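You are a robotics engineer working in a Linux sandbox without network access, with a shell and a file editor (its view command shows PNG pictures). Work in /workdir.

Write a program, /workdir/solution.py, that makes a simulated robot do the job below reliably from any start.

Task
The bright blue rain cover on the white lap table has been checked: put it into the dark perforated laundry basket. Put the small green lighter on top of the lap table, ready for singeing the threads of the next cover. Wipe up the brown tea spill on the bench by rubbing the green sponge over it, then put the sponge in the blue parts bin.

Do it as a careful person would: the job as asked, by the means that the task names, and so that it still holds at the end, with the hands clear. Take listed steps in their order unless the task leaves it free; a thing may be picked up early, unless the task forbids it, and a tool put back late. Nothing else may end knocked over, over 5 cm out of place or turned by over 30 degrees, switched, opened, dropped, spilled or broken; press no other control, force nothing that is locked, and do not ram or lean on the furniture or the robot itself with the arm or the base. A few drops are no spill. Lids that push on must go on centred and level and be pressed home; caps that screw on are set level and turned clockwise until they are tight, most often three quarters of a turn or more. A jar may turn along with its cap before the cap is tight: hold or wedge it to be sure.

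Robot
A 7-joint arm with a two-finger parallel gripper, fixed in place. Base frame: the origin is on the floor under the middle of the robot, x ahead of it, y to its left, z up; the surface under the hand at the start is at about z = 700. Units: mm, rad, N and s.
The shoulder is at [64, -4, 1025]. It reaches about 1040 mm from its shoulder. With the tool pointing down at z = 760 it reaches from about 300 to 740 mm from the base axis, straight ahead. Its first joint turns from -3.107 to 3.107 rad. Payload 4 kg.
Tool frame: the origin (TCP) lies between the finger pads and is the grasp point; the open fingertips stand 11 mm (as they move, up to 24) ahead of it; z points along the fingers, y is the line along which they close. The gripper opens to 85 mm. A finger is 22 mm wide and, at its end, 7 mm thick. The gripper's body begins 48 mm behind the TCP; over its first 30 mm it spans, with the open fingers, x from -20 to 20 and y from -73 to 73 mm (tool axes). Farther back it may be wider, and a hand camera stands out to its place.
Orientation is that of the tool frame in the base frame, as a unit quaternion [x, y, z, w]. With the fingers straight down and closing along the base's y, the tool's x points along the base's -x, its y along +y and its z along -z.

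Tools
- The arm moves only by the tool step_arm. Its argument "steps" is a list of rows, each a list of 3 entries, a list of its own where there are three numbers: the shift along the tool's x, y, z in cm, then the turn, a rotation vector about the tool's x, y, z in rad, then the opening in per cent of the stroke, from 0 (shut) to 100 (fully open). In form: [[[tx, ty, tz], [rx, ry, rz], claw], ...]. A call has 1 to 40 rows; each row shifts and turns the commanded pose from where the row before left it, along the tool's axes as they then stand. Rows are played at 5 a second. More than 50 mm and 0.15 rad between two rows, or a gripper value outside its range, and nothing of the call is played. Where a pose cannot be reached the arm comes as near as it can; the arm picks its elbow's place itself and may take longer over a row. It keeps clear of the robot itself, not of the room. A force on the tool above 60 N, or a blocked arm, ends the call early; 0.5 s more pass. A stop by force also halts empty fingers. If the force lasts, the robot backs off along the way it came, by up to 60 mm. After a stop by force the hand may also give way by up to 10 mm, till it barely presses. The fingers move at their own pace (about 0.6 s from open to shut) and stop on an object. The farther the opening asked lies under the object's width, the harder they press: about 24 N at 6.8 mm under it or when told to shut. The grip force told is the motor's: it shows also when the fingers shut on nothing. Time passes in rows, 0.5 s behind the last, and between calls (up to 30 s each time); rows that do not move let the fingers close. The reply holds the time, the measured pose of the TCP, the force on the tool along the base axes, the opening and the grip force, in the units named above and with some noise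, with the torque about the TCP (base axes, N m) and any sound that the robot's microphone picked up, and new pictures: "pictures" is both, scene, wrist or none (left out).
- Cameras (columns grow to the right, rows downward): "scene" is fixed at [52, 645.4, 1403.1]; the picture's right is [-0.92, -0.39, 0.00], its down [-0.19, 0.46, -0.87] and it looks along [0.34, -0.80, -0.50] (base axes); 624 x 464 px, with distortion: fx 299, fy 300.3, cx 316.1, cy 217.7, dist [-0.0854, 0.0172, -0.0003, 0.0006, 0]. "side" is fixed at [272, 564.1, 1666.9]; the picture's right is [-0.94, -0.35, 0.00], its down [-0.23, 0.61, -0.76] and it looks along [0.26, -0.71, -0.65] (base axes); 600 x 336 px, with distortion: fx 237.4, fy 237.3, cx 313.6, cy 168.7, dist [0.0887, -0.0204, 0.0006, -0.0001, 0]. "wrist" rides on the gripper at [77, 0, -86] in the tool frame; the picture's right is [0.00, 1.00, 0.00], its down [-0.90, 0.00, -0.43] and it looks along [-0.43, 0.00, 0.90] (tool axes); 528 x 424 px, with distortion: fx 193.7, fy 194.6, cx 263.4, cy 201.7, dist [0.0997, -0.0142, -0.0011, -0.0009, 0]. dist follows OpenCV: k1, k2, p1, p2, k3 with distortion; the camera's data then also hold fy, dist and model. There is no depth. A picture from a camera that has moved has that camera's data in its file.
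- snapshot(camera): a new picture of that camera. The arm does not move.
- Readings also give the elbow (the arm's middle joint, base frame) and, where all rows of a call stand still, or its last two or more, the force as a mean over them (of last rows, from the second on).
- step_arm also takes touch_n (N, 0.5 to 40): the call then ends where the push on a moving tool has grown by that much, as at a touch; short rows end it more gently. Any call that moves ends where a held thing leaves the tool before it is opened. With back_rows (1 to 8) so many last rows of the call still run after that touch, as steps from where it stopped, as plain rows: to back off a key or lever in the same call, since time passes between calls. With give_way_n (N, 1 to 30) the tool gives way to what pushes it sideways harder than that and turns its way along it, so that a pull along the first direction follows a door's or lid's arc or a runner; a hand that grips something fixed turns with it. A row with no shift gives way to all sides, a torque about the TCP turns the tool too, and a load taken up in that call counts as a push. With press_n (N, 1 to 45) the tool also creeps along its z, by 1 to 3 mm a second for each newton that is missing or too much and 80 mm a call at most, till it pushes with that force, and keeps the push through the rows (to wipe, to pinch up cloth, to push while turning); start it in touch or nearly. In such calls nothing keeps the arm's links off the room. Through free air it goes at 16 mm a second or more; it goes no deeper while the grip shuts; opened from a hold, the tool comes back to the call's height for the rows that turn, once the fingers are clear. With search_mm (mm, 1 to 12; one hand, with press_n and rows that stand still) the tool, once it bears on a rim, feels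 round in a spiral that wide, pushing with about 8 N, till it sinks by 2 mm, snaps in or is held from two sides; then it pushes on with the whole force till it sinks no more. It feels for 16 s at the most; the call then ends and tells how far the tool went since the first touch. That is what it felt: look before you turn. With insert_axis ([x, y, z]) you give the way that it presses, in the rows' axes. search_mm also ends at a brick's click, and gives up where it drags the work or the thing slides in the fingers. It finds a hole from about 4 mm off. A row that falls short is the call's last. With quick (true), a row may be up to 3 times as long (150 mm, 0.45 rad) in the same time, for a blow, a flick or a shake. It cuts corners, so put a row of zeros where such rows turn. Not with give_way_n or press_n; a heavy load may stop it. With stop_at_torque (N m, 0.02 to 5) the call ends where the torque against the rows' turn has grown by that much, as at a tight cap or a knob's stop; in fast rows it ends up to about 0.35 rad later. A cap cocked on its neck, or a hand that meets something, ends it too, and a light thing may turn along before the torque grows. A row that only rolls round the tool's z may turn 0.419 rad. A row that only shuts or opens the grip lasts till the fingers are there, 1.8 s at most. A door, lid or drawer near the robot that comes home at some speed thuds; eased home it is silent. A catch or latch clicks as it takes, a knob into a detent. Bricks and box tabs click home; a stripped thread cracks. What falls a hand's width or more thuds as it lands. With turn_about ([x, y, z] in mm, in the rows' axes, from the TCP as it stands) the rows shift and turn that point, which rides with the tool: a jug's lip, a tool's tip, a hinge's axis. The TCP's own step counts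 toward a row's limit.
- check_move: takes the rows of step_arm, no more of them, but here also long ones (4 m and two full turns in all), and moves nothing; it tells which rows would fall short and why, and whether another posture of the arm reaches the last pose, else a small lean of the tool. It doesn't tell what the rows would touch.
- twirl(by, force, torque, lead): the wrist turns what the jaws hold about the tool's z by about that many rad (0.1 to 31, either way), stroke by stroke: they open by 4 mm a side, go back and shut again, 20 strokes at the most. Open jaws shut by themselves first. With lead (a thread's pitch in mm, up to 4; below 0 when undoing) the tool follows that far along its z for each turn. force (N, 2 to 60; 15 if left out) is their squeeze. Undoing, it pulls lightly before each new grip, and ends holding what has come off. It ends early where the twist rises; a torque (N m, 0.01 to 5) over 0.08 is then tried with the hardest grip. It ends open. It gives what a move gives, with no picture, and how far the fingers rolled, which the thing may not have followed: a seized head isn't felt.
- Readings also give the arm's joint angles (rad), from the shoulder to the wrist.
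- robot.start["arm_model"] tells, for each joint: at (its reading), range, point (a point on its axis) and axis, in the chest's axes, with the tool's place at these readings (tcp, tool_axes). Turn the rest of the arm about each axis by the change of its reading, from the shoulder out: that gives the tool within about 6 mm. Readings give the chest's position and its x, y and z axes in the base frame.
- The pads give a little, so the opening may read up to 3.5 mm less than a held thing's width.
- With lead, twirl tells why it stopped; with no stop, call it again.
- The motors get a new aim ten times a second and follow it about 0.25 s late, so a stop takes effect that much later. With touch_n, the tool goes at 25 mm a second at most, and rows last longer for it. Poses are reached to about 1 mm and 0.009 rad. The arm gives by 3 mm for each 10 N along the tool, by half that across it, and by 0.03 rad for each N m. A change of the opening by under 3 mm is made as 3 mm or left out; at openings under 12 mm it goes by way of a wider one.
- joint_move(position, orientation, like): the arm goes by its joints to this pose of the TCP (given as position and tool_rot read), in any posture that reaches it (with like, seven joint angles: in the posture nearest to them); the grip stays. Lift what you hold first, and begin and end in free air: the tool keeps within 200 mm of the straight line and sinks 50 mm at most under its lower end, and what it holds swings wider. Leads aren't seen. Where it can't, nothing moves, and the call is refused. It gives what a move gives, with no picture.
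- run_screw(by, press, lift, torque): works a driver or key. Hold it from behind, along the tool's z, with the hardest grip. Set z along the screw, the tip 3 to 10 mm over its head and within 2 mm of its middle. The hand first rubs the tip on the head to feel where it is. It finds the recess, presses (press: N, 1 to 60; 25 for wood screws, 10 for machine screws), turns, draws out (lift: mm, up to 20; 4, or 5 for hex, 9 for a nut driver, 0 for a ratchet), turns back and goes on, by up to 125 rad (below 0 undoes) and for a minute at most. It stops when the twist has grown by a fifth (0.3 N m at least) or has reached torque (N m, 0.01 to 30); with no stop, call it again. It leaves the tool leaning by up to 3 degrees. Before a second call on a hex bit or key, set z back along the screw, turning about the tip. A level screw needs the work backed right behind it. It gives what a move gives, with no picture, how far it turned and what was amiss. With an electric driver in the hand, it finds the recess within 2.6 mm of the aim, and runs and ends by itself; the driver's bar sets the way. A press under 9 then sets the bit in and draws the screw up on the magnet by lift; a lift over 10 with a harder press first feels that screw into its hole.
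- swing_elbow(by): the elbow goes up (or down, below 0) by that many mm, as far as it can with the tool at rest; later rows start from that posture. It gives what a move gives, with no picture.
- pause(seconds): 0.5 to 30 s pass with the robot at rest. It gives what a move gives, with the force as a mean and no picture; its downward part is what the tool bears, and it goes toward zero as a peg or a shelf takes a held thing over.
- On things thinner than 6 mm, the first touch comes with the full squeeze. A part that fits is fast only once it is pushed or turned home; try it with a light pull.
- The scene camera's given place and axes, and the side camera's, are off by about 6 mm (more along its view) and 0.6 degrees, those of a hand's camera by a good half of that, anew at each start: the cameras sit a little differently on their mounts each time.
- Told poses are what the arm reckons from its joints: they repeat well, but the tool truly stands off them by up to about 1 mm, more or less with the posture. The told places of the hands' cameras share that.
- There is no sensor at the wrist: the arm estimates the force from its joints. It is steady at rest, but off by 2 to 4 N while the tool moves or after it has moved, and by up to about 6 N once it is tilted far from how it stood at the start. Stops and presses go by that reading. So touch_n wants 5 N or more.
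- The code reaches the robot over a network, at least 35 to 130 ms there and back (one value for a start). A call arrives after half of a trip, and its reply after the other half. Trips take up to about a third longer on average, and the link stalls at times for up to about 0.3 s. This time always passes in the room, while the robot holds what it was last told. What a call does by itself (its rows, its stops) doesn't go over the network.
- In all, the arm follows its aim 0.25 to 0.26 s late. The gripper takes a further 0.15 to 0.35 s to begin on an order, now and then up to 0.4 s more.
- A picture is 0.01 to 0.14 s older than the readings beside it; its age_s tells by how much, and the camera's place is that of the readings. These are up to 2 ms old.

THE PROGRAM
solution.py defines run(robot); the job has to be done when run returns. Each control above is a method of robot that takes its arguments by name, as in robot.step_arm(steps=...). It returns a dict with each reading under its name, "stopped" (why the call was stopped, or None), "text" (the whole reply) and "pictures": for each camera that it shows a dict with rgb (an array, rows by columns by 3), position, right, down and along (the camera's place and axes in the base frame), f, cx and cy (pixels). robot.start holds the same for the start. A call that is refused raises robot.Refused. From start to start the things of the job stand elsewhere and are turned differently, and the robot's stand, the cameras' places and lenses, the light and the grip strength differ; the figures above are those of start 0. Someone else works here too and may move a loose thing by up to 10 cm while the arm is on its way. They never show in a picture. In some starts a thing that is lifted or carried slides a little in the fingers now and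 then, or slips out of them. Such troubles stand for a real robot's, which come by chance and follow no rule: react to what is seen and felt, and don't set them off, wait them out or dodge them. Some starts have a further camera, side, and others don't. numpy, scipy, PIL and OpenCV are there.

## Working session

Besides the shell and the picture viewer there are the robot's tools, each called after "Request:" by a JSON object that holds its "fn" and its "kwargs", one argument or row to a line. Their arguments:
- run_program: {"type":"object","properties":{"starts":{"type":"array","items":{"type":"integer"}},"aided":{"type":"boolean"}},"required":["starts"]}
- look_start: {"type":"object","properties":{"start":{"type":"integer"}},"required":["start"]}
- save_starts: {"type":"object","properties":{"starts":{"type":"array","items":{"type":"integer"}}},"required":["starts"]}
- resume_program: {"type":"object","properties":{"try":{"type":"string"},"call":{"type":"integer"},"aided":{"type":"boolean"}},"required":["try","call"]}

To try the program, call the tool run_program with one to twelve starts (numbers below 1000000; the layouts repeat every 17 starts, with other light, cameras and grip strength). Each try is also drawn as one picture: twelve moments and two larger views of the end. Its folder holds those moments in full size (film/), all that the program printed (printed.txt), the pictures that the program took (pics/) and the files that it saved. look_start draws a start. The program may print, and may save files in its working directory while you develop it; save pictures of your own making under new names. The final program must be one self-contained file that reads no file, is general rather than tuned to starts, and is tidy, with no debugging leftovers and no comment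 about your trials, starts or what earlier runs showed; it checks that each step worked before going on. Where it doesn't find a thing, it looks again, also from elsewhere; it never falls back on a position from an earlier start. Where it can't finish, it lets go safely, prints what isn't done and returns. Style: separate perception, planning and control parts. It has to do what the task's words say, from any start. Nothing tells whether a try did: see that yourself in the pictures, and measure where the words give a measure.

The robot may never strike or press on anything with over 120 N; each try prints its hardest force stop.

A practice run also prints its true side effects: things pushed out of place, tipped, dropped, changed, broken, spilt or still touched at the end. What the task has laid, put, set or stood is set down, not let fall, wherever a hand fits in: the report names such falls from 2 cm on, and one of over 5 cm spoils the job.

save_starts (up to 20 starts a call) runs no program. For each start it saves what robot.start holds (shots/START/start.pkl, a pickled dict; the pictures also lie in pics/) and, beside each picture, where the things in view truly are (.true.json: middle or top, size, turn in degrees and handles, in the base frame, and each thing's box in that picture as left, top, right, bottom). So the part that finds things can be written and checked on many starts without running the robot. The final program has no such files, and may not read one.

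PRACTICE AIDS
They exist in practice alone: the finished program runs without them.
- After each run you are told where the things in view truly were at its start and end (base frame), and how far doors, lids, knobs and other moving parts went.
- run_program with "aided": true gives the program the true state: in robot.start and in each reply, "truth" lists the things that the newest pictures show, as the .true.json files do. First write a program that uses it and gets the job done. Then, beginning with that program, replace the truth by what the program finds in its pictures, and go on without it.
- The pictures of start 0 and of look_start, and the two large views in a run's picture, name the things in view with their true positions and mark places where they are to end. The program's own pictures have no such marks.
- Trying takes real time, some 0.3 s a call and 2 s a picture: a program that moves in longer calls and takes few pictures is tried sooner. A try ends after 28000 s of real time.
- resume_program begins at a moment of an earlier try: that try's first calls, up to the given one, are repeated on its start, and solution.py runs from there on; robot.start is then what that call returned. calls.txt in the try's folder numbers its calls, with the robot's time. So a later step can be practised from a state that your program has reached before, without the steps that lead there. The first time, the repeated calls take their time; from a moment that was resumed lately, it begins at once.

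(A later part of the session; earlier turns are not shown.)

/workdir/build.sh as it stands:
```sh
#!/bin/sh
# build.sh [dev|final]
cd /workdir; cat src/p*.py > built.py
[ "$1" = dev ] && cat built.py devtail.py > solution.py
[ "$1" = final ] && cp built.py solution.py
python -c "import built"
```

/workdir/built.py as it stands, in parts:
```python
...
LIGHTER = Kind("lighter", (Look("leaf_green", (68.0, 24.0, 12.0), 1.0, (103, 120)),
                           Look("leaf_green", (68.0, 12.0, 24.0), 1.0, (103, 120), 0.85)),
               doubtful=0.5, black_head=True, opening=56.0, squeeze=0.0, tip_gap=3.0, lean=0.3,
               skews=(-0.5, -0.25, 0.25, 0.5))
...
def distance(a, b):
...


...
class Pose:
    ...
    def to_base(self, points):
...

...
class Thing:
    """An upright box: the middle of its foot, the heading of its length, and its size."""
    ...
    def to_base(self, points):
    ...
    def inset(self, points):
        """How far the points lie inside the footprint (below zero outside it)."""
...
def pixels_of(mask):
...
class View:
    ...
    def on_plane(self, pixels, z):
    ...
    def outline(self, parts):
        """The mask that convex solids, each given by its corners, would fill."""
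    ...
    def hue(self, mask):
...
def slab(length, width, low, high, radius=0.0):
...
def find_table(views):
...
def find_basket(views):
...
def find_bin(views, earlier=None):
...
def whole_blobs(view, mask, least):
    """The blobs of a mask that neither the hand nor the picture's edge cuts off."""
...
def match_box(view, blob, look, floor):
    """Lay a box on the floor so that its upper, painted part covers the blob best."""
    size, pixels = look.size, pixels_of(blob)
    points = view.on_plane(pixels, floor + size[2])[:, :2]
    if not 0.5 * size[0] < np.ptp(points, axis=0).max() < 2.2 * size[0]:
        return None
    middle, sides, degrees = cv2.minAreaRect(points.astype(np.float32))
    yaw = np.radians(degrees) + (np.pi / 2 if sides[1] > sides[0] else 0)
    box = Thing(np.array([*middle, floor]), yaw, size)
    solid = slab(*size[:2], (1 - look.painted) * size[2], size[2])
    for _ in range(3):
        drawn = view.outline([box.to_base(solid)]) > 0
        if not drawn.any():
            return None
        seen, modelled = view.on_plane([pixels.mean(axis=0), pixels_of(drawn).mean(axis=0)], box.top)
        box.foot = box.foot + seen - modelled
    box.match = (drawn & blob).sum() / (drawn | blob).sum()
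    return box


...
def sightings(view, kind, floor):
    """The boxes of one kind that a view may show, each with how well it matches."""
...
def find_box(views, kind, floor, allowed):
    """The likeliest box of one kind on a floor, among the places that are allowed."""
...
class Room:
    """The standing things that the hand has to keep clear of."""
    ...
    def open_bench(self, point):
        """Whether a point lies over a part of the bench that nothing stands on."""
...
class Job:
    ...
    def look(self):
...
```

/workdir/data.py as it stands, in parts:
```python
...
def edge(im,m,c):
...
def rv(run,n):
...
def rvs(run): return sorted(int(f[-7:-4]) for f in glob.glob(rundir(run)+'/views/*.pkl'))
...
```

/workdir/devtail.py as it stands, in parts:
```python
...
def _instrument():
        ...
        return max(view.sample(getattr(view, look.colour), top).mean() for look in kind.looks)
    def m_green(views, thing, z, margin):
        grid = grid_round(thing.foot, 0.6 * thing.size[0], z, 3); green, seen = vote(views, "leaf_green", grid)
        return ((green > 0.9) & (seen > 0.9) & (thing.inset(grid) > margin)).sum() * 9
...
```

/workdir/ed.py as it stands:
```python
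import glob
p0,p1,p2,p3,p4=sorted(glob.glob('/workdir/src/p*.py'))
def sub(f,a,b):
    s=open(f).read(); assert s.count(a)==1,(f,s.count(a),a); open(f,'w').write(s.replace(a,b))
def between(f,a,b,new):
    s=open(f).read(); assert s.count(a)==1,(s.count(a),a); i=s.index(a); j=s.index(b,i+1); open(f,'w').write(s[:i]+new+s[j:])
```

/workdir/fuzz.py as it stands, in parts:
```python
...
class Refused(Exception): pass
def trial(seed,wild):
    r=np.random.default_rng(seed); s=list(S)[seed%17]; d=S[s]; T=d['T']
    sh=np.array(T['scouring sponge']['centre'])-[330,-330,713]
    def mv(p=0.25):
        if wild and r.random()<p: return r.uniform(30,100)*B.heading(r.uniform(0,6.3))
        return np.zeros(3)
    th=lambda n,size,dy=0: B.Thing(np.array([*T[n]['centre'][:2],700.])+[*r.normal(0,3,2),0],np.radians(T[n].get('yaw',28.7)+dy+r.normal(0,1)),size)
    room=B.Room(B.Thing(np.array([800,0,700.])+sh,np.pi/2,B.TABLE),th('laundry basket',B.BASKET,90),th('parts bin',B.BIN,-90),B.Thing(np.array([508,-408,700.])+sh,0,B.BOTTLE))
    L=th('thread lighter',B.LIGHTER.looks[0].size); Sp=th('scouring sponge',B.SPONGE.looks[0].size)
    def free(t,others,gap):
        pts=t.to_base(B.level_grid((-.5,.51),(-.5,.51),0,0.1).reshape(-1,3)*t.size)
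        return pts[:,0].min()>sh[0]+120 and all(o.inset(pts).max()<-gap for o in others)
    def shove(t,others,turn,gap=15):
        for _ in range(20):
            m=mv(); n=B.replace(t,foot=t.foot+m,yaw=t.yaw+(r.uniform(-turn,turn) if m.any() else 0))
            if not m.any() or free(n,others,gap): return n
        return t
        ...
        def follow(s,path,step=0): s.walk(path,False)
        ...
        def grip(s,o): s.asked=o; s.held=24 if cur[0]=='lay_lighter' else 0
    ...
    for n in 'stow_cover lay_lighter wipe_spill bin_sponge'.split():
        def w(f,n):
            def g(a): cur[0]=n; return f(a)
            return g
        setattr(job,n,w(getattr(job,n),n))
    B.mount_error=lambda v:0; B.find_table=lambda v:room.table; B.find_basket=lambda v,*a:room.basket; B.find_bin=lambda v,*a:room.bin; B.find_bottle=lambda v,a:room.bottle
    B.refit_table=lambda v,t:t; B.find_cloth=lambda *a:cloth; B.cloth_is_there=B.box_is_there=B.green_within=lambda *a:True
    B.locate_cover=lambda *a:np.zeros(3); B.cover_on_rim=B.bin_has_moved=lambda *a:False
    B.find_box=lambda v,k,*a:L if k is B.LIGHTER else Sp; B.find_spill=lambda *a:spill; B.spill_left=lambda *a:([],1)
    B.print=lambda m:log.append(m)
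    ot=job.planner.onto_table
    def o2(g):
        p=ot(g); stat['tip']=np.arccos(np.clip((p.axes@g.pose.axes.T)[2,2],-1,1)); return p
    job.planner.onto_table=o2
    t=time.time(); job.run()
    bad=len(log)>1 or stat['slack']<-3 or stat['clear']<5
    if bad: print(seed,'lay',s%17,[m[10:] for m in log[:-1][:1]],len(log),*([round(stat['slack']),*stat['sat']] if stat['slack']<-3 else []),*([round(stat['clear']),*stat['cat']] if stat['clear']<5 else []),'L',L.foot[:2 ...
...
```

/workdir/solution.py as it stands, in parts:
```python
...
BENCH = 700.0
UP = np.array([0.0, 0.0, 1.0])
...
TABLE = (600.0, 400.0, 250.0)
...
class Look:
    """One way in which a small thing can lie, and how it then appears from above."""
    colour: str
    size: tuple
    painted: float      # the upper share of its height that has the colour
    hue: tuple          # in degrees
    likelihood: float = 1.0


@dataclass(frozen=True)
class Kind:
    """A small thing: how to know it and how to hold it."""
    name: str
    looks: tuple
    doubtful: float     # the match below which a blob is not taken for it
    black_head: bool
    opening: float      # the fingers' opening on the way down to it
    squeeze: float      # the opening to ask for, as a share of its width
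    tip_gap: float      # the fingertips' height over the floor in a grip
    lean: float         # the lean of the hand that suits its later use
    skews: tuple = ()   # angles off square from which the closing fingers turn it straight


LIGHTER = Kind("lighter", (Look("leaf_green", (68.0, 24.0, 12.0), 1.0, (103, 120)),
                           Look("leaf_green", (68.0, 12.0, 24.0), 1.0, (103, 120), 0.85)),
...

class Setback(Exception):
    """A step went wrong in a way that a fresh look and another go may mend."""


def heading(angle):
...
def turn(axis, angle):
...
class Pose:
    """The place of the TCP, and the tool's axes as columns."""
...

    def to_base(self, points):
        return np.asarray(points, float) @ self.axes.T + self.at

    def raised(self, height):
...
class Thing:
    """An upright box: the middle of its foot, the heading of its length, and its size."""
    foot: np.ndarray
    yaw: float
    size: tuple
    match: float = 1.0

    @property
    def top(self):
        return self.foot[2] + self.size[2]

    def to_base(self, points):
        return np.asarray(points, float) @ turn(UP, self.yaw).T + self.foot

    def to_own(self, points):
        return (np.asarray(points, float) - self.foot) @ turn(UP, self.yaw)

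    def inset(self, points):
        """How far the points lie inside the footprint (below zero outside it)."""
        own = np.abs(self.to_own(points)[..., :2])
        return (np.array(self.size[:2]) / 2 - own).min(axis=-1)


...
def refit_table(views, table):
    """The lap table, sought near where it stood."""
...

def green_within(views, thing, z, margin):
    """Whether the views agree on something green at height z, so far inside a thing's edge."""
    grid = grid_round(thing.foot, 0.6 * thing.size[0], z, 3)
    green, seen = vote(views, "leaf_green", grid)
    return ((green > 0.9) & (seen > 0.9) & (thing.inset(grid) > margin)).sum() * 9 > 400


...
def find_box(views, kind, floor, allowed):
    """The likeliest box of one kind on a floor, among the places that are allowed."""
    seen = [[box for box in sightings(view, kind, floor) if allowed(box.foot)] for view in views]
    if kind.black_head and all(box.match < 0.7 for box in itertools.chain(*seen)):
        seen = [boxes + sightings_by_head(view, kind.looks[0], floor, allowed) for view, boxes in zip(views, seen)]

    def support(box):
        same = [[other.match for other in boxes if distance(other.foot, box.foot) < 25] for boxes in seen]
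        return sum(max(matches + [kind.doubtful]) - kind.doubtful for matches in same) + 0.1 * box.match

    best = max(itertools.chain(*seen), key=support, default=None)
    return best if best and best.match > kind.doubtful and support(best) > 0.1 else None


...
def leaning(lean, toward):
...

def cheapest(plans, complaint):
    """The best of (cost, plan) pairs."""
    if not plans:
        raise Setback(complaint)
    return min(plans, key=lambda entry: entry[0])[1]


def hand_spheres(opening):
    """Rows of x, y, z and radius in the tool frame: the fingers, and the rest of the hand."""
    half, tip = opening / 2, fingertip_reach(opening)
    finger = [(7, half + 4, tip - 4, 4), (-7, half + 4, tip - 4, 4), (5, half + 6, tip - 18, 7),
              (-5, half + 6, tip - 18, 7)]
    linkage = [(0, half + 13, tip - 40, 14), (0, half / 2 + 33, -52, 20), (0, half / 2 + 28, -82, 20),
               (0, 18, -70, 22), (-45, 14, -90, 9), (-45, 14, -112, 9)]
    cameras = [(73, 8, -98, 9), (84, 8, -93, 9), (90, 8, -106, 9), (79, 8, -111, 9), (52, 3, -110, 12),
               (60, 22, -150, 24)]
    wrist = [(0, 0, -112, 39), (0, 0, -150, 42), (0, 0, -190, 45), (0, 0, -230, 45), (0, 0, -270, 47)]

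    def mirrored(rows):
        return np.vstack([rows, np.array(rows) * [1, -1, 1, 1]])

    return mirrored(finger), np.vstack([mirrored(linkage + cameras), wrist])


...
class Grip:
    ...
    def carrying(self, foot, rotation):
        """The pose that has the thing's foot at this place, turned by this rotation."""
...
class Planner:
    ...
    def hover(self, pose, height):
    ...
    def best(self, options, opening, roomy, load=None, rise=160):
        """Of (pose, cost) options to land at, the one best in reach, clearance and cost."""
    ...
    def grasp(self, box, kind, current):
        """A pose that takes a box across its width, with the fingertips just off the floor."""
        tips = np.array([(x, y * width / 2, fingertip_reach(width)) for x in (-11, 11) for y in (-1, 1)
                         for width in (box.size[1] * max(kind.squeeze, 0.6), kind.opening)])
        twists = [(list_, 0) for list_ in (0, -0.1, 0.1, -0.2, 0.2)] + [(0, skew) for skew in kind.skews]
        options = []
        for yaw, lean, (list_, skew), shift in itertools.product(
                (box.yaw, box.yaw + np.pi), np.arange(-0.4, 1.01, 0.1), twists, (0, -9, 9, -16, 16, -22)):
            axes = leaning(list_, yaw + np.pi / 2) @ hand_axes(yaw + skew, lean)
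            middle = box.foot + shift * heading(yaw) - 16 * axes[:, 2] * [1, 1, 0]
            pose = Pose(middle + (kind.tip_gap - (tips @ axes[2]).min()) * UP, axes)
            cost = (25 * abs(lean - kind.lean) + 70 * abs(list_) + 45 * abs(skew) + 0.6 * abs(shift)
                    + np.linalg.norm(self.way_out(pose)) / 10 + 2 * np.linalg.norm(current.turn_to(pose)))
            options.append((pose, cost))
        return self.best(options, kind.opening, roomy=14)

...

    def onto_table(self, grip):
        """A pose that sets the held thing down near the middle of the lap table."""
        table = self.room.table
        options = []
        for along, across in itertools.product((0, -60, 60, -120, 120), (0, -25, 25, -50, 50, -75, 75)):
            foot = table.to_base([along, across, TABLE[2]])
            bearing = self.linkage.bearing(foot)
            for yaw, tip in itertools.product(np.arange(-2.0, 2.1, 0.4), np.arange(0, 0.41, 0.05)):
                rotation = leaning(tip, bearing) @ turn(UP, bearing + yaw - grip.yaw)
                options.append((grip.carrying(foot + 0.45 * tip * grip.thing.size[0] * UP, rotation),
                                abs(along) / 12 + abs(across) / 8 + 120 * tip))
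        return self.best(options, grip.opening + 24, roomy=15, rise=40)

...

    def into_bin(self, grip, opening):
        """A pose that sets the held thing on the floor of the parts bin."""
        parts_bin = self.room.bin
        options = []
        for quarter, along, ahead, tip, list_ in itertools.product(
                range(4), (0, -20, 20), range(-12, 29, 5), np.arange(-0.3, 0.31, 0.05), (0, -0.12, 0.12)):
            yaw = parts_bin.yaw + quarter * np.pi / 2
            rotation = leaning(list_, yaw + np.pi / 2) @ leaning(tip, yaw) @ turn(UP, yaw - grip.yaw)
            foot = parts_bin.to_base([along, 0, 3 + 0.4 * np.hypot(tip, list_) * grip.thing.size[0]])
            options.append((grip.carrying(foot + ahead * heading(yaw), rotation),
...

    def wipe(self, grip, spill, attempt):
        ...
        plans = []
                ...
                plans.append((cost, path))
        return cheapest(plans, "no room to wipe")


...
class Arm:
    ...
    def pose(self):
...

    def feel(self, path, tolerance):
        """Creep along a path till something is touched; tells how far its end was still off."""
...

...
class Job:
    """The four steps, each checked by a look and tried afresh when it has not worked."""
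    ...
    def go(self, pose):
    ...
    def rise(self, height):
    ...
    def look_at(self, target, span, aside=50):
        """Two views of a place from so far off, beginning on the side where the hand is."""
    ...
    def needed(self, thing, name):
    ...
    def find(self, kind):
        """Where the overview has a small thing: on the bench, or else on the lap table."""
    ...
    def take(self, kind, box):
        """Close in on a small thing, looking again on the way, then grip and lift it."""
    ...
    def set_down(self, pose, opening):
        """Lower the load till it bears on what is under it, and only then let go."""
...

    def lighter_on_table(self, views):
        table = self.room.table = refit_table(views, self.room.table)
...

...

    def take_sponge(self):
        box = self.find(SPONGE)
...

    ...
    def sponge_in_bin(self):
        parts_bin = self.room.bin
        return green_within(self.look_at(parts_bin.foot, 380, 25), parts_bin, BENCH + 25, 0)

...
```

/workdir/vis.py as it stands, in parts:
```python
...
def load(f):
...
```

Request:
{"fn": "run_program", "kwargs": {
  "starts": [43,45,54,60,61,64,71,82,90,93],
  "aided": true
}}

```text
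start 43: the program ran to its end; ended at 34 s after 15 calls; force stops 0; side effects: lighter is still touched; picture: runs/026_start43/film.png
truly, at the start (base frame, mm): bright blue rain cover middle [844.0, 383.0, 960.0], its own corners (two of the hem, then the upper outer ends) [[759.0, 470.0, 967.0], [753.0, 332.0, 959.0], [904.0, 230.0, 971.0], [949.0, 497.0, 959.0]], the middle of its top edge [933.0, 367.0, 953.0], 90% lying open; laundry basket middle [770.0, -315.0, 874.0], turned -90.0 degrees; thread lighter middle [266.0, 266.0, 706.0], turned 10.0 degrees; lap table top top [780.0, 280.0, 950.0], turned -90.0 degrees; scouring sponge middle [330.0, -30.0, 713.0]; parts bin middle [272.0, -251.0, 762.0], turned 154.0 degrees; bottle cap middle [508.0, -108.0, 891.0], turned 110.0 degrees
truly, at the end (base frame, mm): bright blue rain cover middle [844.0, 383.0, 960.0], its own corners (two of the hem, then the upper outer ends) [[759.0, 470.0, 967.0], [753.0, 332.0, 959.0], [904.0, 230.0, 971.0], [949.0, 497.0, 959.0]], the middle of its top edge [933.0, 367.0, 953.0], 90% lying open; laundry basket middle [770.0, -315.0, 874.0], turned -90.0 degrees; thread lighter middle [264.0, 266.0, 996.0], turned 10.0 degrees; lap table top top [780.0, 280.0, 950.0], turned -90.0 degrees; scouring sponge middle [330.0, -30.0, 713.0]; parts bin middle [272.0, -251.0, 762.0], turned 154.0 degrees
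no slip

start 45: the program ran to its end; ended at 33 s after 15 calls; force stops 0; side effects: lighter is still touched; picture: runs/026_start45/film.png
truly, at the start (base frame, mm): bright blue rain cover middle [844.0, 183.0, 960.0], its own corners (two of the hem, then the upper outer ends) [[759.0, 269.0, 967.0], [753.0, 132.0, 959.0], [904.0, 30.0, 971.0], [949.0, 297.0, 959.0]], the middle of its top edge [933.0, 167.0, 953.0], 90% lying open; laundry basket middle [770.0, -515.0, 874.0], turned -90.0 degrees; thread lighter middle [382.0, 71.0, 706.0], turned -162.0 degrees; lap table top top [780.0, 80.0, 950.0], turned -90.0 degrees; scouring sponge middle [330.0, -230.0, 713.0]; parts bin middle [294.0, -475.0, 762.0], turned 65.0 degrees; bottle cap middle [508.0, -308.0, 891.0], turned 110.0 degrees
truly, at the end (base frame, mm): bright blue rain cover middle [844.0, 183.0, 960.0], its own corners (two of the hem, then the upper outer ends) [[759.0, 269.0, 967.0], [753.0, 132.0, 959.0], [904.0, 30.0, 971.0], [949.0, 297.0, 959.0]], the middle of its top edge [933.0, 167.0, 953.0], 90% lying open; laundry basket middle [770.0, -515.0, 874.0], turned -90.0 degrees; thread lighter middle [383.0, 71.0, 996.0], turned -162.0 degrees; lap table top top [780.0, 80.0, 950.0], turned -90.0 degrees; scouring sponge middle [330.0, -230.0, 713.0]; parts bin middle [294.0, -475.0, 762.0], turned 65.0 degrees; mains plug middle [600.0, 235.0, 725.0], turned -90.0 degrees; bottle cap middle [508.0, -308.0, 891.0], turned 110.0 degrees; lap table middle [802.0, 99.0, 931.0], turned -90.0 degrees
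truly, parts that move: right folding leg turns from 0 (shut) to 96 (open) degrees: -0 at the start, -0 to -0 on the way, -0 at the end
no slip

start 54: the program ran to its end; ended at 31 s after 15 calls; force stops 0; side effects: lighter is still touched; picture: runs/026_start54/film.png
truly, at the start (base frame, mm): bright blue rain cover middle [844.0, 83.0, 960.0], its own corners (two of the hem, then the upper outer ends) [[759.0, 170.0, 967.0], [753.0, 32.0, 959.0], [904.0, -70.0, 971.0], [949.0, 197.0, 959.0]], the middle of its top edge [933.0, 67.0, 953.0], 90% lying open; laundry basket middle [770.0, -615.0, 874.0], turned -90.0 degrees; thread lighter middle [345.0, -48.0, 706.0], turned -87.0 degrees; lap table top top [780.0, -20.0, 950.0], turned -90.0 degrees; scouring sponge middle [330.0, -330.0, 713.0]; parts bin middle [296.0, -549.0, 762.0], turned 31.0 degrees
truly, at the end (base frame, mm): bright blue rain cover middle [844.0, 83.0, 960.0], its own corners (two of the hem, then the upper outer ends) [[759.0, 170.0, 967.0], [753.0, 32.0, 959.0], [904.0, -70.0, 971.0], [949.0, 197.0, 959.0]], the middle of its top edge [933.0, 67.0, 953.0], 90% lying open; laundry basket middle [770.0, -615.0, 874.0], turned -90.0 degrees; thread lighter middle [345.0, -48.0, 996.0], turned -87.0 degrees; lap table top top [780.0, -20.0, 950.0], turned -90.0 degrees; scouring sponge middle [330.0, -330.0, 713.0]; parts bin middle [296.0, -549.0, 762.0], turned 31.0 degrees; bottle cap middle [508.0, -408.0, 891.0], turned 110.0 degrees; mains plug middle [600.0, 135.0, 725.0], turned -90.0 degrees
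no slip

start 60: the program ran to its end; ended at 36 s after 15 calls; force stops 0; side effects: none; picture: runs/026_start60/film.png
truly, at the start (base frame, mm): bright blue rain cover middle [844.0, 383.0, 960.0], its own corners (two of the hem, then the upper outer ends) [[759.0, 470.0, 967.0], [753.0, 332.0, 959.0], [904.0, 230.0, 971.0], [949.0, 497.0, 959.0]], the middle of its top edge [933.0, 367.0, 953.0], 90% lying open; laundry basket middle [770.0, -315.0, 874.0], turned -90.0 degrees; thread lighter middle [266.0, 266.0, 706.0], turned 10.0 degrees; lap table top top [780.0, 280.0, 950.0], turned -90.0 degrees; scouring sponge middle [330.0, -30.0, 713.0]; parts bin middle [272.0, -251.0, 762.0], turned 154.0 degrees; bottle cap middle [508.0, -108.0, 891.0], turned 110.0 degrees
truly, at the end (base frame, mm): bright blue rain cover middle [844.0, 383.0, 960.0], its own corners (two of the hem, then the upper outer ends) [[759.0, 470.0, 967.0], [753.0, 332.0, 959.0], [904.0, 230.0, 971.0], [949.0, 497.0, 959.0]], the middle of its top edge [933.0, 367.0, 953.0], 90% lying open; laundry basket middle [770.0, -315.0, 874.0], turned -90.0 degrees; thread lighter middle [350.0, 263.0, 706.0], turned 9.0 degrees; lap table top top [780.0, 280.0, 950.0], turned -90.0 degrees; scouring sponge middle [330.0, -30.0, 713.0]; parts bin middle [272.0, -251.0, 762.0], turned 154.0 degrees
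no slip

start 61: the program ran to its end; ended at 33 s after 15 calls; force stops 0; side effects: lighter is still touched; picture: runs/026_start61/film.png
truly, at the start (base frame, mm): bright blue rain cover middle [844.0, 383.0, 960.0], its own corners (two of the hem, then the upper outer ends) [[759.0, 470.0, 967.0], [753.0, 332.0, 959.0], [904.0, 230.0, 971.0], [949.0, 497.0, 959.0]], the middle of its top edge [933.0, 367.0, 953.0], 90% lying open; laundry basket middle [770.0, -315.0, 874.0], turned -90.0 degrees; thread lighter middle [394.0, 384.0, 706.0], turned -176.0 degrees; lap table top top [780.0, 280.0, 950.0], turned -90.0 degrees; scouring sponge middle [330.0, -30.0, 713.0]; parts bin middle [315.0, -284.0, 762.0], turned -136.0 degrees; bottle cap middle [508.0, -108.0, 891.0], turned 110.0 degrees
truly, at the end (base frame, mm): bright blue rain cover middle [844.0, 383.0, 960.0], its own corners (two of the hem, then the upper outer ends) [[759.0, 470.0, 967.0], [753.0, 332.0, 959.0], [904.0, 230.0, 971.0], [949.0, 497.0, 959.0]], the middle of its top edge [933.0, 367.0, 953.0], 90% lying open; laundry basket middle [770.0, -315.0, 874.0], turned -90.0 degrees; thread lighter middle [394.0, 385.0, 995.0], turned -176.0 degrees; lap table top top [780.0, 280.0, 950.0], turned -90.0 degrees; scouring sponge middle [330.0, -30.0, 713.0]; parts bin middle [315.0, -284.0, 762.0], turned -136.0 degrees; mains plug middle [600.0, 435.0, 725.0], turned -90.0 degrees; lap table middle [802.0, 299.0, 931.0], turned -90.0 degrees; mains cord middle [541.0, 656.0, 708.0]
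truly, parts that move: left folding leg turns from 0 (shut) to 96 (open) degrees: -0 at the start, -0 to -0 on the way, -0 at the end
no slip

start 64: the program ran to its end; ended at 34 s after 15 calls; force stops 0; side effects: none; picture: runs/026_start64/film.png
truly, at the start (base frame, mm): bright blue rain cover middle [844.0, 333.0, 960.0], its own corners (two of the hem, then the upper outer ends) [[759.0, 419.0, 967.0], [753.0, 282.0, 959.0], [904.0, 180.0, 971.0], [949.0, 447.0, 959.0]], the middle of its top edge [933.0, 317.0, 953.0], 90% lying open; laundry basket middle [770.0, -365.0, 874.0], turned -90.0 degrees; thread lighter middle [241.0, 260.0, 706.0], turned -18.0 degrees; lap table top top [780.0, 230.0, 950.0], turned -90.0 degrees; scouring sponge middle [330.0, -80.0, 713.0]; parts bin middle [338.0, -350.0, 762.0], turned -168.0 degrees
truly, at the end (base frame, mm): bright blue rain cover middle [844.0, 333.0, 960.0], its own corners (two of the hem, then the upper outer ends) [[759.0, 419.0, 967.0], [753.0, 282.0, 959.0], [904.0, 180.0, 971.0], [949.0, 447.0, 959.0]], the middle of its top edge [933.0, 317.0, 953.0], 90% lying open; laundry basket middle [770.0, -365.0, 874.0], turned -90.0 degrees; thread lighter middle [298.0, 183.0, 706.0], turned -19.0 degrees; lap table top top [780.0, 230.0, 950.0], turned -90.0 degrees; scouring sponge middle [330.0, -80.0, 713.0]; parts bin middle [338.0, -350.0, 762.0], turned -168.0 degrees
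no slip

start 71: the program ran to its end; ended at 32 s after 15 calls; force stops 0; side effects: lighter is still touched; picture: runs/026_start71/film.png
truly, at the start (base frame, mm): bright blue rain cover middle [844.0, 83.0, 960.0], its own corners (two of the hem, then the upper outer ends) [[759.0, 169.0, 967.0], [753.0, 32.0, 959.0], [904.0, -70.0, 971.0], [949.0, 197.0, 959.0]], the middle of its top edge [933.0, 67.0, 953.0], 90% lying open; laundry basket middle [770.0, -615.0, 874.0], turned -90.0 degrees; thread lighter middle [345.0, -48.0, 706.0], turned -87.0 degrees; lap table top top [780.0, -20.0, 950.0], turned -90.0 degrees; scouring sponge middle [330.0, -330.0, 713.0]; parts bin middle [296.0, -549.0, 762.0], turned 31.0 degrees
truly, at the end (base frame, mm): bright blue rain cover middle [844.0, 83.0, 960.0], its own corners (two of the hem, then the upper outer ends) [[759.0, 169.0, 967.0], [753.0, 32.0, 959.0], [904.0, -70.0, 971.0], [949.0, 197.0, 959.0]], the middle of its top edge [933.0, 67.0, 953.0], 90% lying open; laundry basket middle [770.0, -615.0, 874.0], turned -90.0 degrees; thread lighter middle [344.0, -48.0, 995.0], turned -87.0 degrees; lap table top top [780.0, -20.0, 950.0], turned -90.0 degrees; scouring sponge middle [330.0, -330.0, 713.0]; parts bin middle [296.0, -549.0, 762.0], turned 31.0 degrees; bottle cap middle [508.0, -408.0, 891.0], turned 110.0 degrees; mains plug middle [600.0, 135.0, 725.0], turned -90.0 degrees
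no slip

start 82: the program ran to its end; ended at 33 s after 16 calls; force stops 0; side effects: lighter tipped; picture: runs/026_start82/film.png
truly, at the start (base frame, mm): bright blue rain cover middle [844.0, 183.0, 960.0], its own corners (two of the hem, then the upper outer ends) [[759.0, 269.0, 967.0], [753.0, 132.0, 959.0], [904.0, 30.0, 971.0], [949.0, 297.0, 959.0]], the middle of its top edge [933.0, 167.0, 953.0], 90% lying open; laundry basket middle [770.0, -515.0, 874.0], turned -90.0 degrees; thread lighter middle [324.0, 89.0, 706.0], turned 161.0 degrees; lap table top top [780.0, 80.0, 950.0], turned -90.0 degrees; scouring sponge middle [330.0, -230.0, 713.0]; parts bin middle [311.0, -425.0, 762.0], turned 112.0 degrees
truly, at the end (base frame, mm): bright blue rain cover middle [844.0, 183.0, 960.0], its own corners (two of the hem, then the upper outer ends) [[759.0, 269.0, 967.0], [753.0, 132.0, 959.0], [904.0, 30.0, 971.0], [949.0, 297.0, 959.0]], the middle of its top edge [933.0, 167.0, 953.0], 90% lying open; laundry basket middle [770.0, -515.0, 874.0], turned -90.0 degrees; thread lighter middle [420.0, 107.0, 712.0], turned 140.0 degrees; lap table top top [780.0, 80.0, 950.0], turned -90.0 degrees; scouring sponge middle [330.0, -230.0, 713.0]; parts bin middle [311.0, -425.0, 762.0], turned 112.0 degrees; mains plug middle [600.0, 235.0, 725.0], turned -90.0 degrees; lap table middle [802.0, 99.0, 931.0], turned -90.0 degrees; bottle cap middle [508.0, -308.0, 891.0], turned 110.0 degrees
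lean -0.00 hand [ 443.   89. 1018.] head-yaw 161.0 -> ([420.0, 107.0, 712.0], 140.0, 90)

start 90: the program ran to its end; ended at 25 s after 10 calls; force stops 0; side effects: none; picture: runs/026_start90/film.png
truly, at the start (base frame, mm): bright blue rain cover middle [844.0, 183.0, 960.0], its own corners (two of the hem, then the upper outer ends) [[759.0, 269.0, 967.0], [753.0, 132.0, 959.0], [904.0, 30.0, 971.0], [949.0, 297.0, 959.0]], the middle of its top edge [933.0, 167.0, 953.0], 90% lying open; laundry basket middle [770.0, -515.0, 874.0], turned -90.0 degrees; thread lighter middle [322.0, 266.0, 706.0], turned -13.0 degrees; lap table top top [780.0, 80.0, 950.0], turned -90.0 degrees; scouring sponge middle [330.0, -230.0, 713.0]; parts bin middle [288.0, -398.0, 762.0], turned -119.0 degrees
truly, at the end (base frame, mm): bright blue rain cover middle [844.0, 183.0, 960.0], its own corners (two of the hem, then the upper outer ends) [[759.0, 269.0, 967.0], [753.0, 132.0, 959.0], [904.0, 30.0, 971.0], [949.0, 297.0, 959.0]], the middle of its top edge [933.0, 167.0, 953.0], 90% lying open; laundry basket middle [770.0, -515.0, 874.0], turned -90.0 degrees; thread lighter middle [423.0, 267.0, 706.0], turned -19.0 degrees; lap table top top [780.0, 80.0, 950.0], turned -90.0 degrees; scouring sponge middle [330.0, -230.0, 713.0]; parts bin middle [288.0, -398.0, 762.0], turned -119.0 degrees; mains plug middle [600.0, 235.0, 725.0], turned -90.0 degrees; mains cord middle [541.0, 456.0, 708.0]; lap table middle [802.0, 99.0, 931.0], turned -90.0 degrees; left folding leg middle [800.0, 332.0, 774.0], turned to -0.0 degrees (shut 0.0, open 96.0); USB connector middle [548.0, 572.0, 703.0], turned 90.0 degrees
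truly, parts that move: left folding leg turns from 0 (shut) to 96 (open) degrees: -0 at the start, -0 to -0 on the way, -0 at the end
lean -0.00 hand [ 442.  265. 1016.] head-yaw -13.0 -> ([423.0, 267.0, 706.0], -19.0, 0)

start 93: the program ran to its end; ended at 31 s after 14 calls; force stops 0; side effects: lighter tipped; lighter was dropped, not set down; thread lighter was let fall 27 cm into its place; picture: runs/026_start93/film.png
truly, at the start (base frame, mm): bright blue rain cover middle [844.0, 283.0, 960.0], its own corners (two of the hem, then the upper outer ends) [[759.0, 369.0, 967.0], [753.0, 232.0, 959.0], [904.0, 130.0, 971.0], [949.0, 397.0, 959.0]], the middle of its top edge [933.0, 267.0, 953.0], 90% lying open; laundry basket middle [770.0, -415.0, 874.0], turned -90.0 degrees; thread lighter middle [201.0, 403.0, 706.0], turned -105.0 degrees; lap table top top [780.0, 180.0, 950.0], turned -90.0 degrees; scouring sponge middle [330.0, -130.0, 713.0]; parts bin middle [278.0, -324.0, 762.0], turned 60.0 degrees; bottle cap middle [508.0, -208.0, 891.0], turned 110.0 degrees
truly, at the end (base frame, mm): bright blue rain cover middle [844.0, 283.0, 960.0], its own corners (two of the hem, then the upper outer ends) [[759.0, 369.0, 967.0], [753.0, 232.0, 959.0], [904.0, 130.0, 971.0], [949.0, 397.0, 959.0]], the middle of its top edge [933.0, 267.0, 953.0], 90% lying open; laundry basket middle [770.0, -415.0, 874.0], turned -90.0 degrees; thread lighter middle [360.0, 373.0, 712.0], turned 158.0 degrees; lap table top top [780.0, 180.0, 950.0], turned -90.0 degrees; scouring sponge middle [330.0, -130.0, 713.0]; parts bin middle [278.0, -324.0, 762.0], turned 60.0 degrees; mains plug middle [600.0, 335.0, 725.0], turned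 -90.0 degrees; mains cord middle [541.0, 556.0, 708.0]
lean -0.00 hand [ 322.  402. 1015.] head-yaw -105.0 -> ([360.0, 373.0, 712.0], 158.0, 90)
```

```bash
cd /workdir && cat t23.py; cat > t28.py <<'E'
from data import *
import sys
def mb(view, blob, look, floor, K):
    size, pixels = look.size, B.pixels_of(blob)
    points = view.on_plane(pixels, floor + size[2])[:, :2]
    if not 0.5 * size[0] < np.ptp(points, axis=0).max() < 2.2 * size[0]: return None
    middle, sides, degrees = cv2.minAreaRect(points.astype(np.float32))
    yaw = np.radians(degrees) + (np.pi / 2 if sides[1] > sides[0] else 0)
    box = B.Thing(np.array([*middle, floor]), yaw, size)
    px=K*((box.foot-view.origin)@view.axes[2])/view.lens[0,0]
    solid = B.slab(size[0]-px,size[1]-px, (1 - look.painted) * size[2]+R, size[2]-R)
    for _ in range(3):
        drawn = view.outline([box.to_base(solid)]) > 0
        if not drawn.any(): return None
        seen, modelled = view.on_plane([pixels.mean(axis=0), B.pixels_of(drawn).mean(axis=0)], box.top)
        box.foot = box.foot + seen - modelled
    box.match = (drawn & blob).sum() / (drawn | blob).sum(); box.ratio=blob.sum()/drawn.sum()
    return box
cases=[]
for run in sorted(glob.glob('runs/01[48]_start*')+glob.glob('runs/02[345]_start*')):
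    L=open(run+'/log.txt').read().split('\n'); snaps=[]
    for i,l in enumerate(L):
        m=re.match(r'#(\d+) snapshot',l)
        if m: snaps.append(int(m.group(1)))
        if 'refit_table' in l and 'True' in L[i+2]:
            f=[float(x) for x in re.search(r'T\(\[(.*?)\]',l).group(1).split()]
            T=B.Thing(np.array(f),np.pi/2,B.TABLE); edge=float(L[i+1].split()[-1])<700
            for n in snaps[-2:]:
                v=rv(run,n); bl=[b for b in B.whole_blobs(v,v.leaf_green,60) if T.inset(v.on_plane(B.pixels_of(b).mean(0),960))>60 and 100<v.hue(b)<122]
                if bl: cases.append((edge,v,bl[0],run,n))
for K,R in ((0,0),(1,0),(1,1.5),(1.5,1.5),(1,2.5)):
    for e in (False,True):
        a=np.array([[mb(v,b,lk,950,K).match for lk in B.LIGHTER.looks]+[mb(v,b,B.LIGHTER.looks[e],950,K).ratio] for ed,v,b,_,_ in cases if ed==e])
        d=a[:,0]-a[:,1]
        print(K,R,'edge' if e else 'flat',len(a),'flatlook',np.percentile(a[:,0],[0,50,100]).round(2),'edgelook',np.percentile(a[:,1],[0,50,100]).round(2),'diff',d.min().round(2),d.max().round(2),'ratio',np.median(a[:,2]).round(2))
E
python t28.py
```

```text
from data import *
from built import *
np.set_printoptions(precision=0,suppress=True)
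for run in sorted(glob.glob('runs/01[124]_start*')):
    vs=[rv(run,n) for n in rvs(run)[:7]]; room=Room(find_table(vs),find_basket(vs),find_bin(vs))
    sh=np.round((room.table.foot-[800,0,700])/50)*50
    sp=find_spill(vs,room.open_bench); bo=find_bottle(vs,room.open_bench); L=find_box(vs,LIGHTER,700,room.open_bench); S=find_box(vs,SPONGE,700,room.open_bench)
    e=[distance(sp.mean(0)-sh,[329,-147,700]),distance(bo.foot-sh,[508,-408,700]) if bo else 99,distance(S.foot-sh,[330,-330,700])]
    none=find_box(vs,LIGHTER,700,lambda p:room.open_bench(p) and distance(p,L.foot)>70)
    if max(e)>12 or L.match<0.65 or L.foot[0]>520 or none: print(run,np.array(e),round(L.match,2),none)
print('ok')
0 0 flat 71 flatlook [0.72 0.8  0.86] edgelook [0.58 0.7  0.83] diff -0.06 0.27 ratio 0.8
0 0 edge 12 flatlook [0.41 0.43 0.46] edgelook [0.56 0.66 0.82] diff -0.37 -0.16 ratio 0.66
1 0 flat 71 flatlook [0.78 0.87 0.93] edgelook [0.51 0.65 0.79] diff 0.0 0.4 ratio 0.87
1 0 edge 12 flatlook [0.44 0.47 0.53] edgelook [0.62 0.77 0.86] diff -0.37 -0.16 ratio 0.77
1 1.5 flat 71 flatlook [0.8  0.89 0.94] edgelook [0.51 0.64 0.77] diff 0.06 0.42 ratio 0.89
1 1.5 edge 12 flatlook [0.44 0.48 0.53] edgelook [0.66 0.76 0.87] diff -0.36 -0.18 ratio 0.77
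1.5 1.5 flat 71 flatlook [0.83 0.92 0.97] edgelook [0.49 0.6  0.73] diff 0.13 0.46 ratio 0.93
1.5 1.5 edge 12 flatlook [0.47 0.5  0.54] edgelook [0.7  0.81 0.89] diff -0.42 -0.22 ratio 0.81
1 2.5 flat 71 flatlook [0.83 0.9  0.95] edgelook [0.52 0.63 0.73] diff 0.11 0.42 ratio 0.9
1 2.5 edge 12 flatlook [0.44 0.48 0.53] edgelook [0.67 0.8  0.9 ] diff -0.43 -0.2 ratio 0.8
```

```bash
cd /workdir && cp built.py old_built.py && python - <<'E'
from ed import *
sub(p1,'''    solid = slab(*size[:2], (1 - look.painted) * size[2], size[2])
''','''    blur = 0.75 * (box.foot - view.origin) @ view.axes[2] / view.lens[0, 0]   # what drawing adds to each side
    solid = slab(size[0] - 2 * blur, size[1] - 2 * blur, (1 - look.painted) * size[2] + blur, size[2] - blur)
''')
E
./build.sh dev; cat > t29.py <<'E'
from data import *
import old_built as O, sys
from multiprocessing import Pool
def one(run):
    out=[]
    L=open(run+'/log.txt').read().split('\n')
    vs=[rv(run,n) for n in rvs(run)[:7]]; room=B.Room(B.find_table(vs),B.find_basket(vs),B.find_bin(vs))
    for kn in ('LIGHTER','SPONGE'):
        row=[]
        for M in (O,B):
            k=getattr(M,kn); b=M.find_box(vs,k,700,room.open_bench)
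            seen=[[x for x in M.sightings(v,k,700) if room.open_bench(x.foot)] for v in vs]
            fm=max([x.match for s in seen for x in s if B.distance(x.foot,b.foot)>60]+[0])
            f=M.find_box(vs,k,700,lambda p:room.open_bench(p) and B.distance(p,b.foot)>60)
            ft=M.find_box(vs,k,950,room.over_table)
            row+=[b.match,fm,f is not None or ft is not None,b.size[1],*b.foot[:2]]
        out.append((kn,run,row))
    snaps=[]
    for i,l in enumerate(L):
        m=re.match(r'#(\d+) snapshot',l)
        if m: snaps.append(int(m.group(1)))
        m=re.match(r'  find_box -> T\(\[(.*?)\] yaw (-?\d+) w(\d+)',l)
        if m and 'snapshot' in L[i-1] and 'snapshot' not in L[i-3]:
            f=np.array([float(x) for x in m.group(1).split()]); kn='SPONGE' if m.group(3)=='47' else 'LIGHTER'; v=rv(run,snaps[-1]); row=[]
            for M in (O,B):
                b=M.find_box([v],getattr(M,kn),f[2],lambda p:B.distance(p,f)<160); g=M.find_box([v],getattr(M,kn),f[2],lambda p:60<B.distance(p,f)<260)
                row+=[b.match,0,g is not None,b.size[1],*b.foot[:2]] if b else [0]*6
            out.append((kn+'near',run+' %d'%snaps[-1],row))
    return out
runs=[r for r in sorted(glob.glob('runs/01[1248]_start*')+glob.glob('runs/025_start*'))]
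R=sum(Pool(2).map(one,runs),[])
for kn in ('LIGHTER','SPONGE','LIGHTERnear','SPONGEnear'):
    a=np.array([r for k,_,r in R if k==kn],float); names=[n for k,n,_ in R if k==kn]
    for o,t in ((0,'old'),(6,'new')):
        print(kn,t,len(a),'true',np.percentile(a[:,o],[0,5,50]).round(2),'false',np.percentile(a[:,o+1],[50,95,100]).round(2),'false finds',a[:,o+2].sum(),'widths',np.unique(a[:,o+3],return_counts=True))
    d=np.linalg.norm(a[:,4:6]-a[:,10:12],axis=1); print(' shift',np.percentile(d,[50,95,100]).round(1),[names[i] for i in np.nonzero((d>6)|(a[:,8]>a[:,2]))[0]])
E
nproc; time python t29.py
```

```text
2
LIGHTER old 60 true [0.73 0.74 0.81] false [0.43 0.53 0.55] false finds 1.0 widths (array([12., 24.]), array([ 1, 59]))
LIGHTER new 60 true [0.88 0.88 0.93] false [0.36 0.53 0.55] false finds 0.0 widths (array([24.]), array([60]))
 shift [1.3 3.6 5. ] []
SPONGE old 60 true [0.92 0.93 0.94] false [0.54 0.59 0.61] false finds 0.0 widths (array([47.]), array([60]))
SPONGE new 60 true [0.84 0.84 0.87] false [0.57 0.65 0.69] false finds 2.0 widths (array([47.]), array([60]))
 shift [1.1 4.5 5.7] ['runs/012_start58', 'runs/012_start59']
LIGHTERnear old 136 true [0.67 0.82 0.86] false [0. 0. 0.] false finds 0.0 widths (array([12., 24.]), array([  4, 132]))
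LIGHTERnear new 136 true [0.76 0.9  0.94] false [0. 0. 0.] false finds 0.0 widths (array([12., 24.]), array([  4, 132]))
 shift [0.2 0.7 1.2] []
SPONGEnear old 120 true [0.93 0.94 0.96] false [0. 0. 0.] false finds 0.0 widths (array([47.]), array([120]))
SPONGEnear new 120 true [0.86 0.88 0.9 ] false [0. 0. 0.] false finds 0.0 widths (array([47.]), array([120]))
 shift [0.1 0.4 0.6] []
real	7m51.050s
user	13m15.980s
sys	0m6.397s
```

```bash
cd /workdir && python - <<'E'
from ed import *
sub(p1,'''    blur = 0.75 * (box.foot - view.origin) @ view.axes[2] / view.lens[0, 0]   # what drawing adds to each side
    solid = slab(size[0] - 2 * blur, size[1] - 2 * blur, (1 - look.painted) * size[2] + blur, size[2] - blur)
''','''    rim = look.rim * (box.foot - view.origin) @ view.axes[2] / view.lens[0, 0]
    solid = slab(size[0] - 2 * rim, size[1] - 2 * rim, (1 - look.painted) * size[2] + rim, size[2] - rim)
''')
sub(p1,"all(box.match < 0.7 for","all(box.match < 0.78 for")
sub(p0,'''    hue: tuple          # in degrees
    likelihood: float = 1.0
''','''    hue: tuple          # in degrees
    rim: float          # the pixels all round it that lose the colour
    likelihood: float = 1.0
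''')
between(p0,'''LIGHTER = Kind(''','''class Setback''','''LIGHTER = Kind("lighter", (Look("leaf_green", (68.0, 24.0, 12.0), 1.0, (103, 120), 0.75),
                           Look("leaf_green", (68.0, 12.0, 24.0), 1.0, (103, 120), 0.75, 0.9)),
               doubtful=0.5, black_head=True, opening=56.0, squeeze=0.0, bite=9.0, lean=0.3,
               skews=(-0.5, -0.25, 0.25, 0.5))
SPONGE = Kind("sponge", (Look("leaf_green", (70.0, 47.0, 26.0), 0.35, (120, 140), 0.0),
                         Look("bin_blue", (70.0, 47.0, 26.0), 0.7, (190, 240), 0.0, 0.85)),
              doubtful=0.62, black_head=False, opening=71.0, squeeze=0.56, bite=17.0, lean=0.0)


''')
sub(p0,'''    tip_gap: float      # the fingertips' height over the floor in a grip
''','''    bite: float         # how far below its top the fingertips reach in a grip
''')
sub(p0,'''    def to_base(self, points):
        return np.asarray(points, float) @ turn(UP, self.yaw).T + self.foot
''','''    @property
    def on_edge(self):
        return self.size[2] > self.size[1]

    def to_base(self, points):
        return np.asarray(points, float) @ turn(UP, self.yaw).T + self.foot
''')
sub(p2,'''"""A pose that takes a box across its width, with the fingertips just off the floor."""''','''"""A pose that takes a box across its width."""''')
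sub(p2,"(kind.tip_gap - (tips @ axes[2]).min())","(box.size[2] - kind.bite - (tips @ axes[2]).min())")
between(p2,'''    def onto_table(self, grip):''','''    def into_bin(self, grip, opening):''','''    def onto_table(self, grip, opening):
        """A pose that sets the held thing down near the middle of the lap table.

        A thing held on its narrow side is rolled past its tipping point, so that it lies down flat.
        """
        table = self.room.table
        rolls = (-0.7, 0.7) if grip.thing.on_edge else (0.0,)
        options = []
        for along, across in itertools.product((0, -60, 60, -120, 120), (0, -25, 25, -50, 50, -75, 75)):
            foot = table.to_base([along, across, TABLE[2]])
            bearing = self.linkage.bearing(foot)
            for yaw, tip, roll in itertools.product(np.arange(-2.0, 2.1, 0.4), np.arange(0, 0.41, 0.05), rolls):
                rotation = (leaning(tip, bearing) @ turn(UP, bearing + yaw - grip.yaw)
                            @ turn(heading(grip.yaw), roll))
                lift = 0.45 * (tip * grip.thing.size[0] + abs(roll) * grip.thing.size[1])
                options.append((grip.carrying(foot + lift * UP, rotation),
                                abs(along) / 12 + abs(across) / 8 + 120 * tip))
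        return self.best(options, opening, roomy=15, rise=40)

''')
between(p4,'''    def lighter_on_table(self, views):''','''    def take_sponge(self):''','''    def lighter_on_table(self):
        """Whether the lighter is seen lying flat, well inside the lap table's edge."""
        views = self.look_at(self.room.table.foot + TABLE[2] * UP, 340)
        table = self.room.table = refit_table(views, self.room.table)
        box = find_box(views, LIGHTER, table.top, lambda foot: table.inset(foot) > 100)
        return box is not None and not box.on_edge

    def lay_lighter(self, attempt):
        self.needed(self.room.table, "lap table")
        if attempt and not self.load and self.lighter_on_table():
            return
        if not self.load:
            self.take(LIGHTER, self.find(LIGHTER))
        opening = self.load.opening + (12 if self.load.thing.on_edge else 24)
        place = self.planner.onto_table(self.load, opening)
        self.go(self.planner.hover(place, 40))
        self.set_down(place, opening)
        self.arm.draw_back(22)
        self.rise(50)
        if not self.lighter_on_table():
            raise Setback("the lighter is not seen lying flat on the middle of the lap table")

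''')
sub(p3,'''    def feel(self, path, tolerance):''','''    def draw_back(self, length):
        """Move the hand away along its fingers."""
        self.follow([Pose(self.pose.to_base([0, 0, -length]), self.pose.axes)], 12)

    def feel(self, path, tolerance):''')
sub(p2,'''        return cheapest(plans, "no room to wipe")
''','''        if not plans:
            raise Setback("no room to wipe")
        return min(plans, key=lambda plan: plan[0])[1]
''')
between(p2,'''def cheapest(plans, complaint):''','''def hand_spheres''','')
sub(p1,'''def green_within(views, thing, z, margin):
    """Whether the views agree on something green at height z, so far inside a thing's edge."""''','''def green_within(views, thing, z):
    """Whether the views agree on something green at height z, inside a thing's edge."""''')
sub(p1,"(thing.inset(grid) > margin)).sum() * 9 > 400","(thing.inset(grid) > 0)).sum() * 9 > 400")
sub(p4,"parts_bin, BENCH + 25, 0)","parts_bin, BENCH + 25)")
sub('/workdir/devtail.py',"def m_green(views, thing, z, margin):","def m_green(views, thing, z, margin=0):")
sub('/workdir/fuzz.py',"def o2(g):\n        p=ot(g)","def o2(g,o):\n        p=ot(g,o)")
sub('/workdir/fuzz.py',"B.find_box=lambda v,k,*a:L if k is B.LIGHTER else Sp","B.find_box=lambda v,k,z,*a:(L if z<800 else B.replace(L,size=(68,24,12))) if k is B.LIGHTER else Sp")
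sub('/workdir/fuzz.py',"L=th('thread lighter',B.LIGHTER.looks[0].size)","L=th('thread lighter',B.LIGHTER.looks[int(sys.argv[4]) if len(sys.argv)>4 else 0].size)")
E
grep -n "tip_gap\|look_at_table\|nudge\|cheapest" src/*.py; ./build.sh dev; cat resume_tail.py >> solution.py; cat >> solution.py <<'E'
Job.wipe_spill = Job.bin_sponge = lambda s, a: None
E
(python fuzz.py 0 8 1 1 > a.out &  python fuzz.py 8 17 1 1 > b.out; wait); cat a.out b.out
```

```text
bad 0.0 of 8 tips [0.7 0.7 0.7 0.7 0.7 0.7] clear [11.82 11.82 11.82 11.82 11.82 12.54] t 8.710307121276855
bad 0.0 of 9 tips [0.7 0.7 0.7 0.7 0.7 0.7] clear [11.82 11.82 11.82 11.82 11.82 11.82] t 8.789645671844482
```

Request:
{"fn": "resume_program", "kwargs": {
  "try": "025_start93",
  "call": 51,
  "aided": true
}}

```text
start 93: the program ran to its end; ended at 164 s after 34 calls; force stops 0; side effects: none; picture: runs/027_start93/film.png
truly, at the start (base frame, mm): bright blue rain cover middle [844.0, 283.0, 960.0], its own corners (two of the hem, then the upper outer ends) [[759.0, 369.0, 967.0], [753.0, 232.0, 959.0], [904.0, 130.0, 971.0], [949.0, 397.0, 959.0]], the middle of its top edge [933.0, 267.0, 953.0], 90% lying open; laundry basket middle [770.0, -415.0, 874.0], turned -90.0 degrees; thread lighter middle [201.0, 403.0, 706.0], turned -105.0 degrees; lap table top top [780.0, 180.0, 950.0], turned -90.0 degrees; scouring sponge middle [330.0, -130.0, 713.0]; parts bin middle [278.0, -324.0, 762.0], turned 60.0 degrees; bottle cap middle [508.0, -208.0, 891.0], turned 110.0 degrees
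truly, at the end (base frame, mm): bright blue rain cover middle [778.0, -439.0, 786.0], its own corners (two of the hem, then the upper outer ends) [[747.0, -396.0, 773.0], [691.0, -433.0, 815.0], [782.0, -430.0, 737.0], [855.0, -443.0, 720.0]], the middle of its top edge [821.0, -514.0, 791.0], 36% lying open; laundry basket middle [770.0, -415.0, 874.0], turned -90.0 degrees; thread lighter middle [809.0, 188.0, 956.0], turned 173.0 degrees; lap table top top [780.0, 180.0, 950.0], turned -90.0 degrees; scouring sponge middle [330.0, -130.0, 713.0]; parts bin middle [278.0, -324.0, 762.0], turned 60.0 degrees; bottle cap middle [508.0, -208.0, 891.0], turned 110.0 degrees
truly, parts that move: left folding leg turns from 0 (shut) to 96 (open) degrees: -0 at the start, -0 to 0.2 on the way, 0.2 at the end; right folding leg turns from 0 (shut) to 96 (open) degrees: -0 at the start, -0 to -0 on the way, -0 at the end
The job is done.
```

Request:
{"fn": "resume_program", "kwargs": {
  "try": "025_start93",
  "call": 95,
  "aided": true
}}

```text
start 93: the program ran to its end; ended at 239 s after 35 calls; force stops 0; side effects: none; picture: runs/028_start93/film.png
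truly, at the start (base frame, mm): bright blue rain cover middle [844.0, 283.0, 960.0], its own corners (two of the hem, then the upper outer ends) [[759.0, 369.0, 967.0], [753.0, 232.0, 959.0], [904.0, 130.0, 971.0], [949.0, 397.0, 959.0]], the middle of its top edge [933.0, 267.0, 953.0], 90% lying open; laundry basket middle [770.0, -415.0, 874.0], turned -90.0 degrees; thread lighter middle [201.0, 403.0, 706.0], turned -105.0 degrees; lap table top top [780.0, 180.0, 950.0], turned -90.0 degrees; scouring sponge middle [330.0, -130.0, 713.0]; parts bin middle [278.0, -324.0, 762.0], turned 60.0 degrees; bottle cap middle [508.0, -208.0, 891.0], turned 110.0 degrees
truly, at the end (base frame, mm): bright blue rain cover middle [778.0, -439.0, 786.0], its own corners (two of the hem, then the upper outer ends) [[747.0, -396.0, 773.0], [691.0, -433.0, 815.0], [782.0, -430.0, 737.0], [855.0, -443.0, 720.0]], the middle of its top edge [821.0, -514.0, 791.0], 36% lying open; laundry basket middle [770.0, -415.0, 874.0], turned -90.0 degrees; thread lighter middle [812.0, 192.0, 956.0], turned -165.0 degrees; lap table top top [780.0, 180.0, 950.0], turned -90.0 degrees; scouring sponge middle [330.0, -130.0, 713.0]; parts bin middle [278.0, -324.0, 762.0], turned 60.0 degrees; bottle cap middle [508.0, -208.0, 891.0], turned 110.0 degrees
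truly, parts that move: right folding leg turns from 0 (shut) to 96 (open) degrees: -0 at the start, -0 to -0 on the way, -0 at the end; left folding leg turns from 0 (shut) to 96 (open) degrees: 0 at the start, 0 to 0.3 on the way, 0.3 at the end
The job is done.
```

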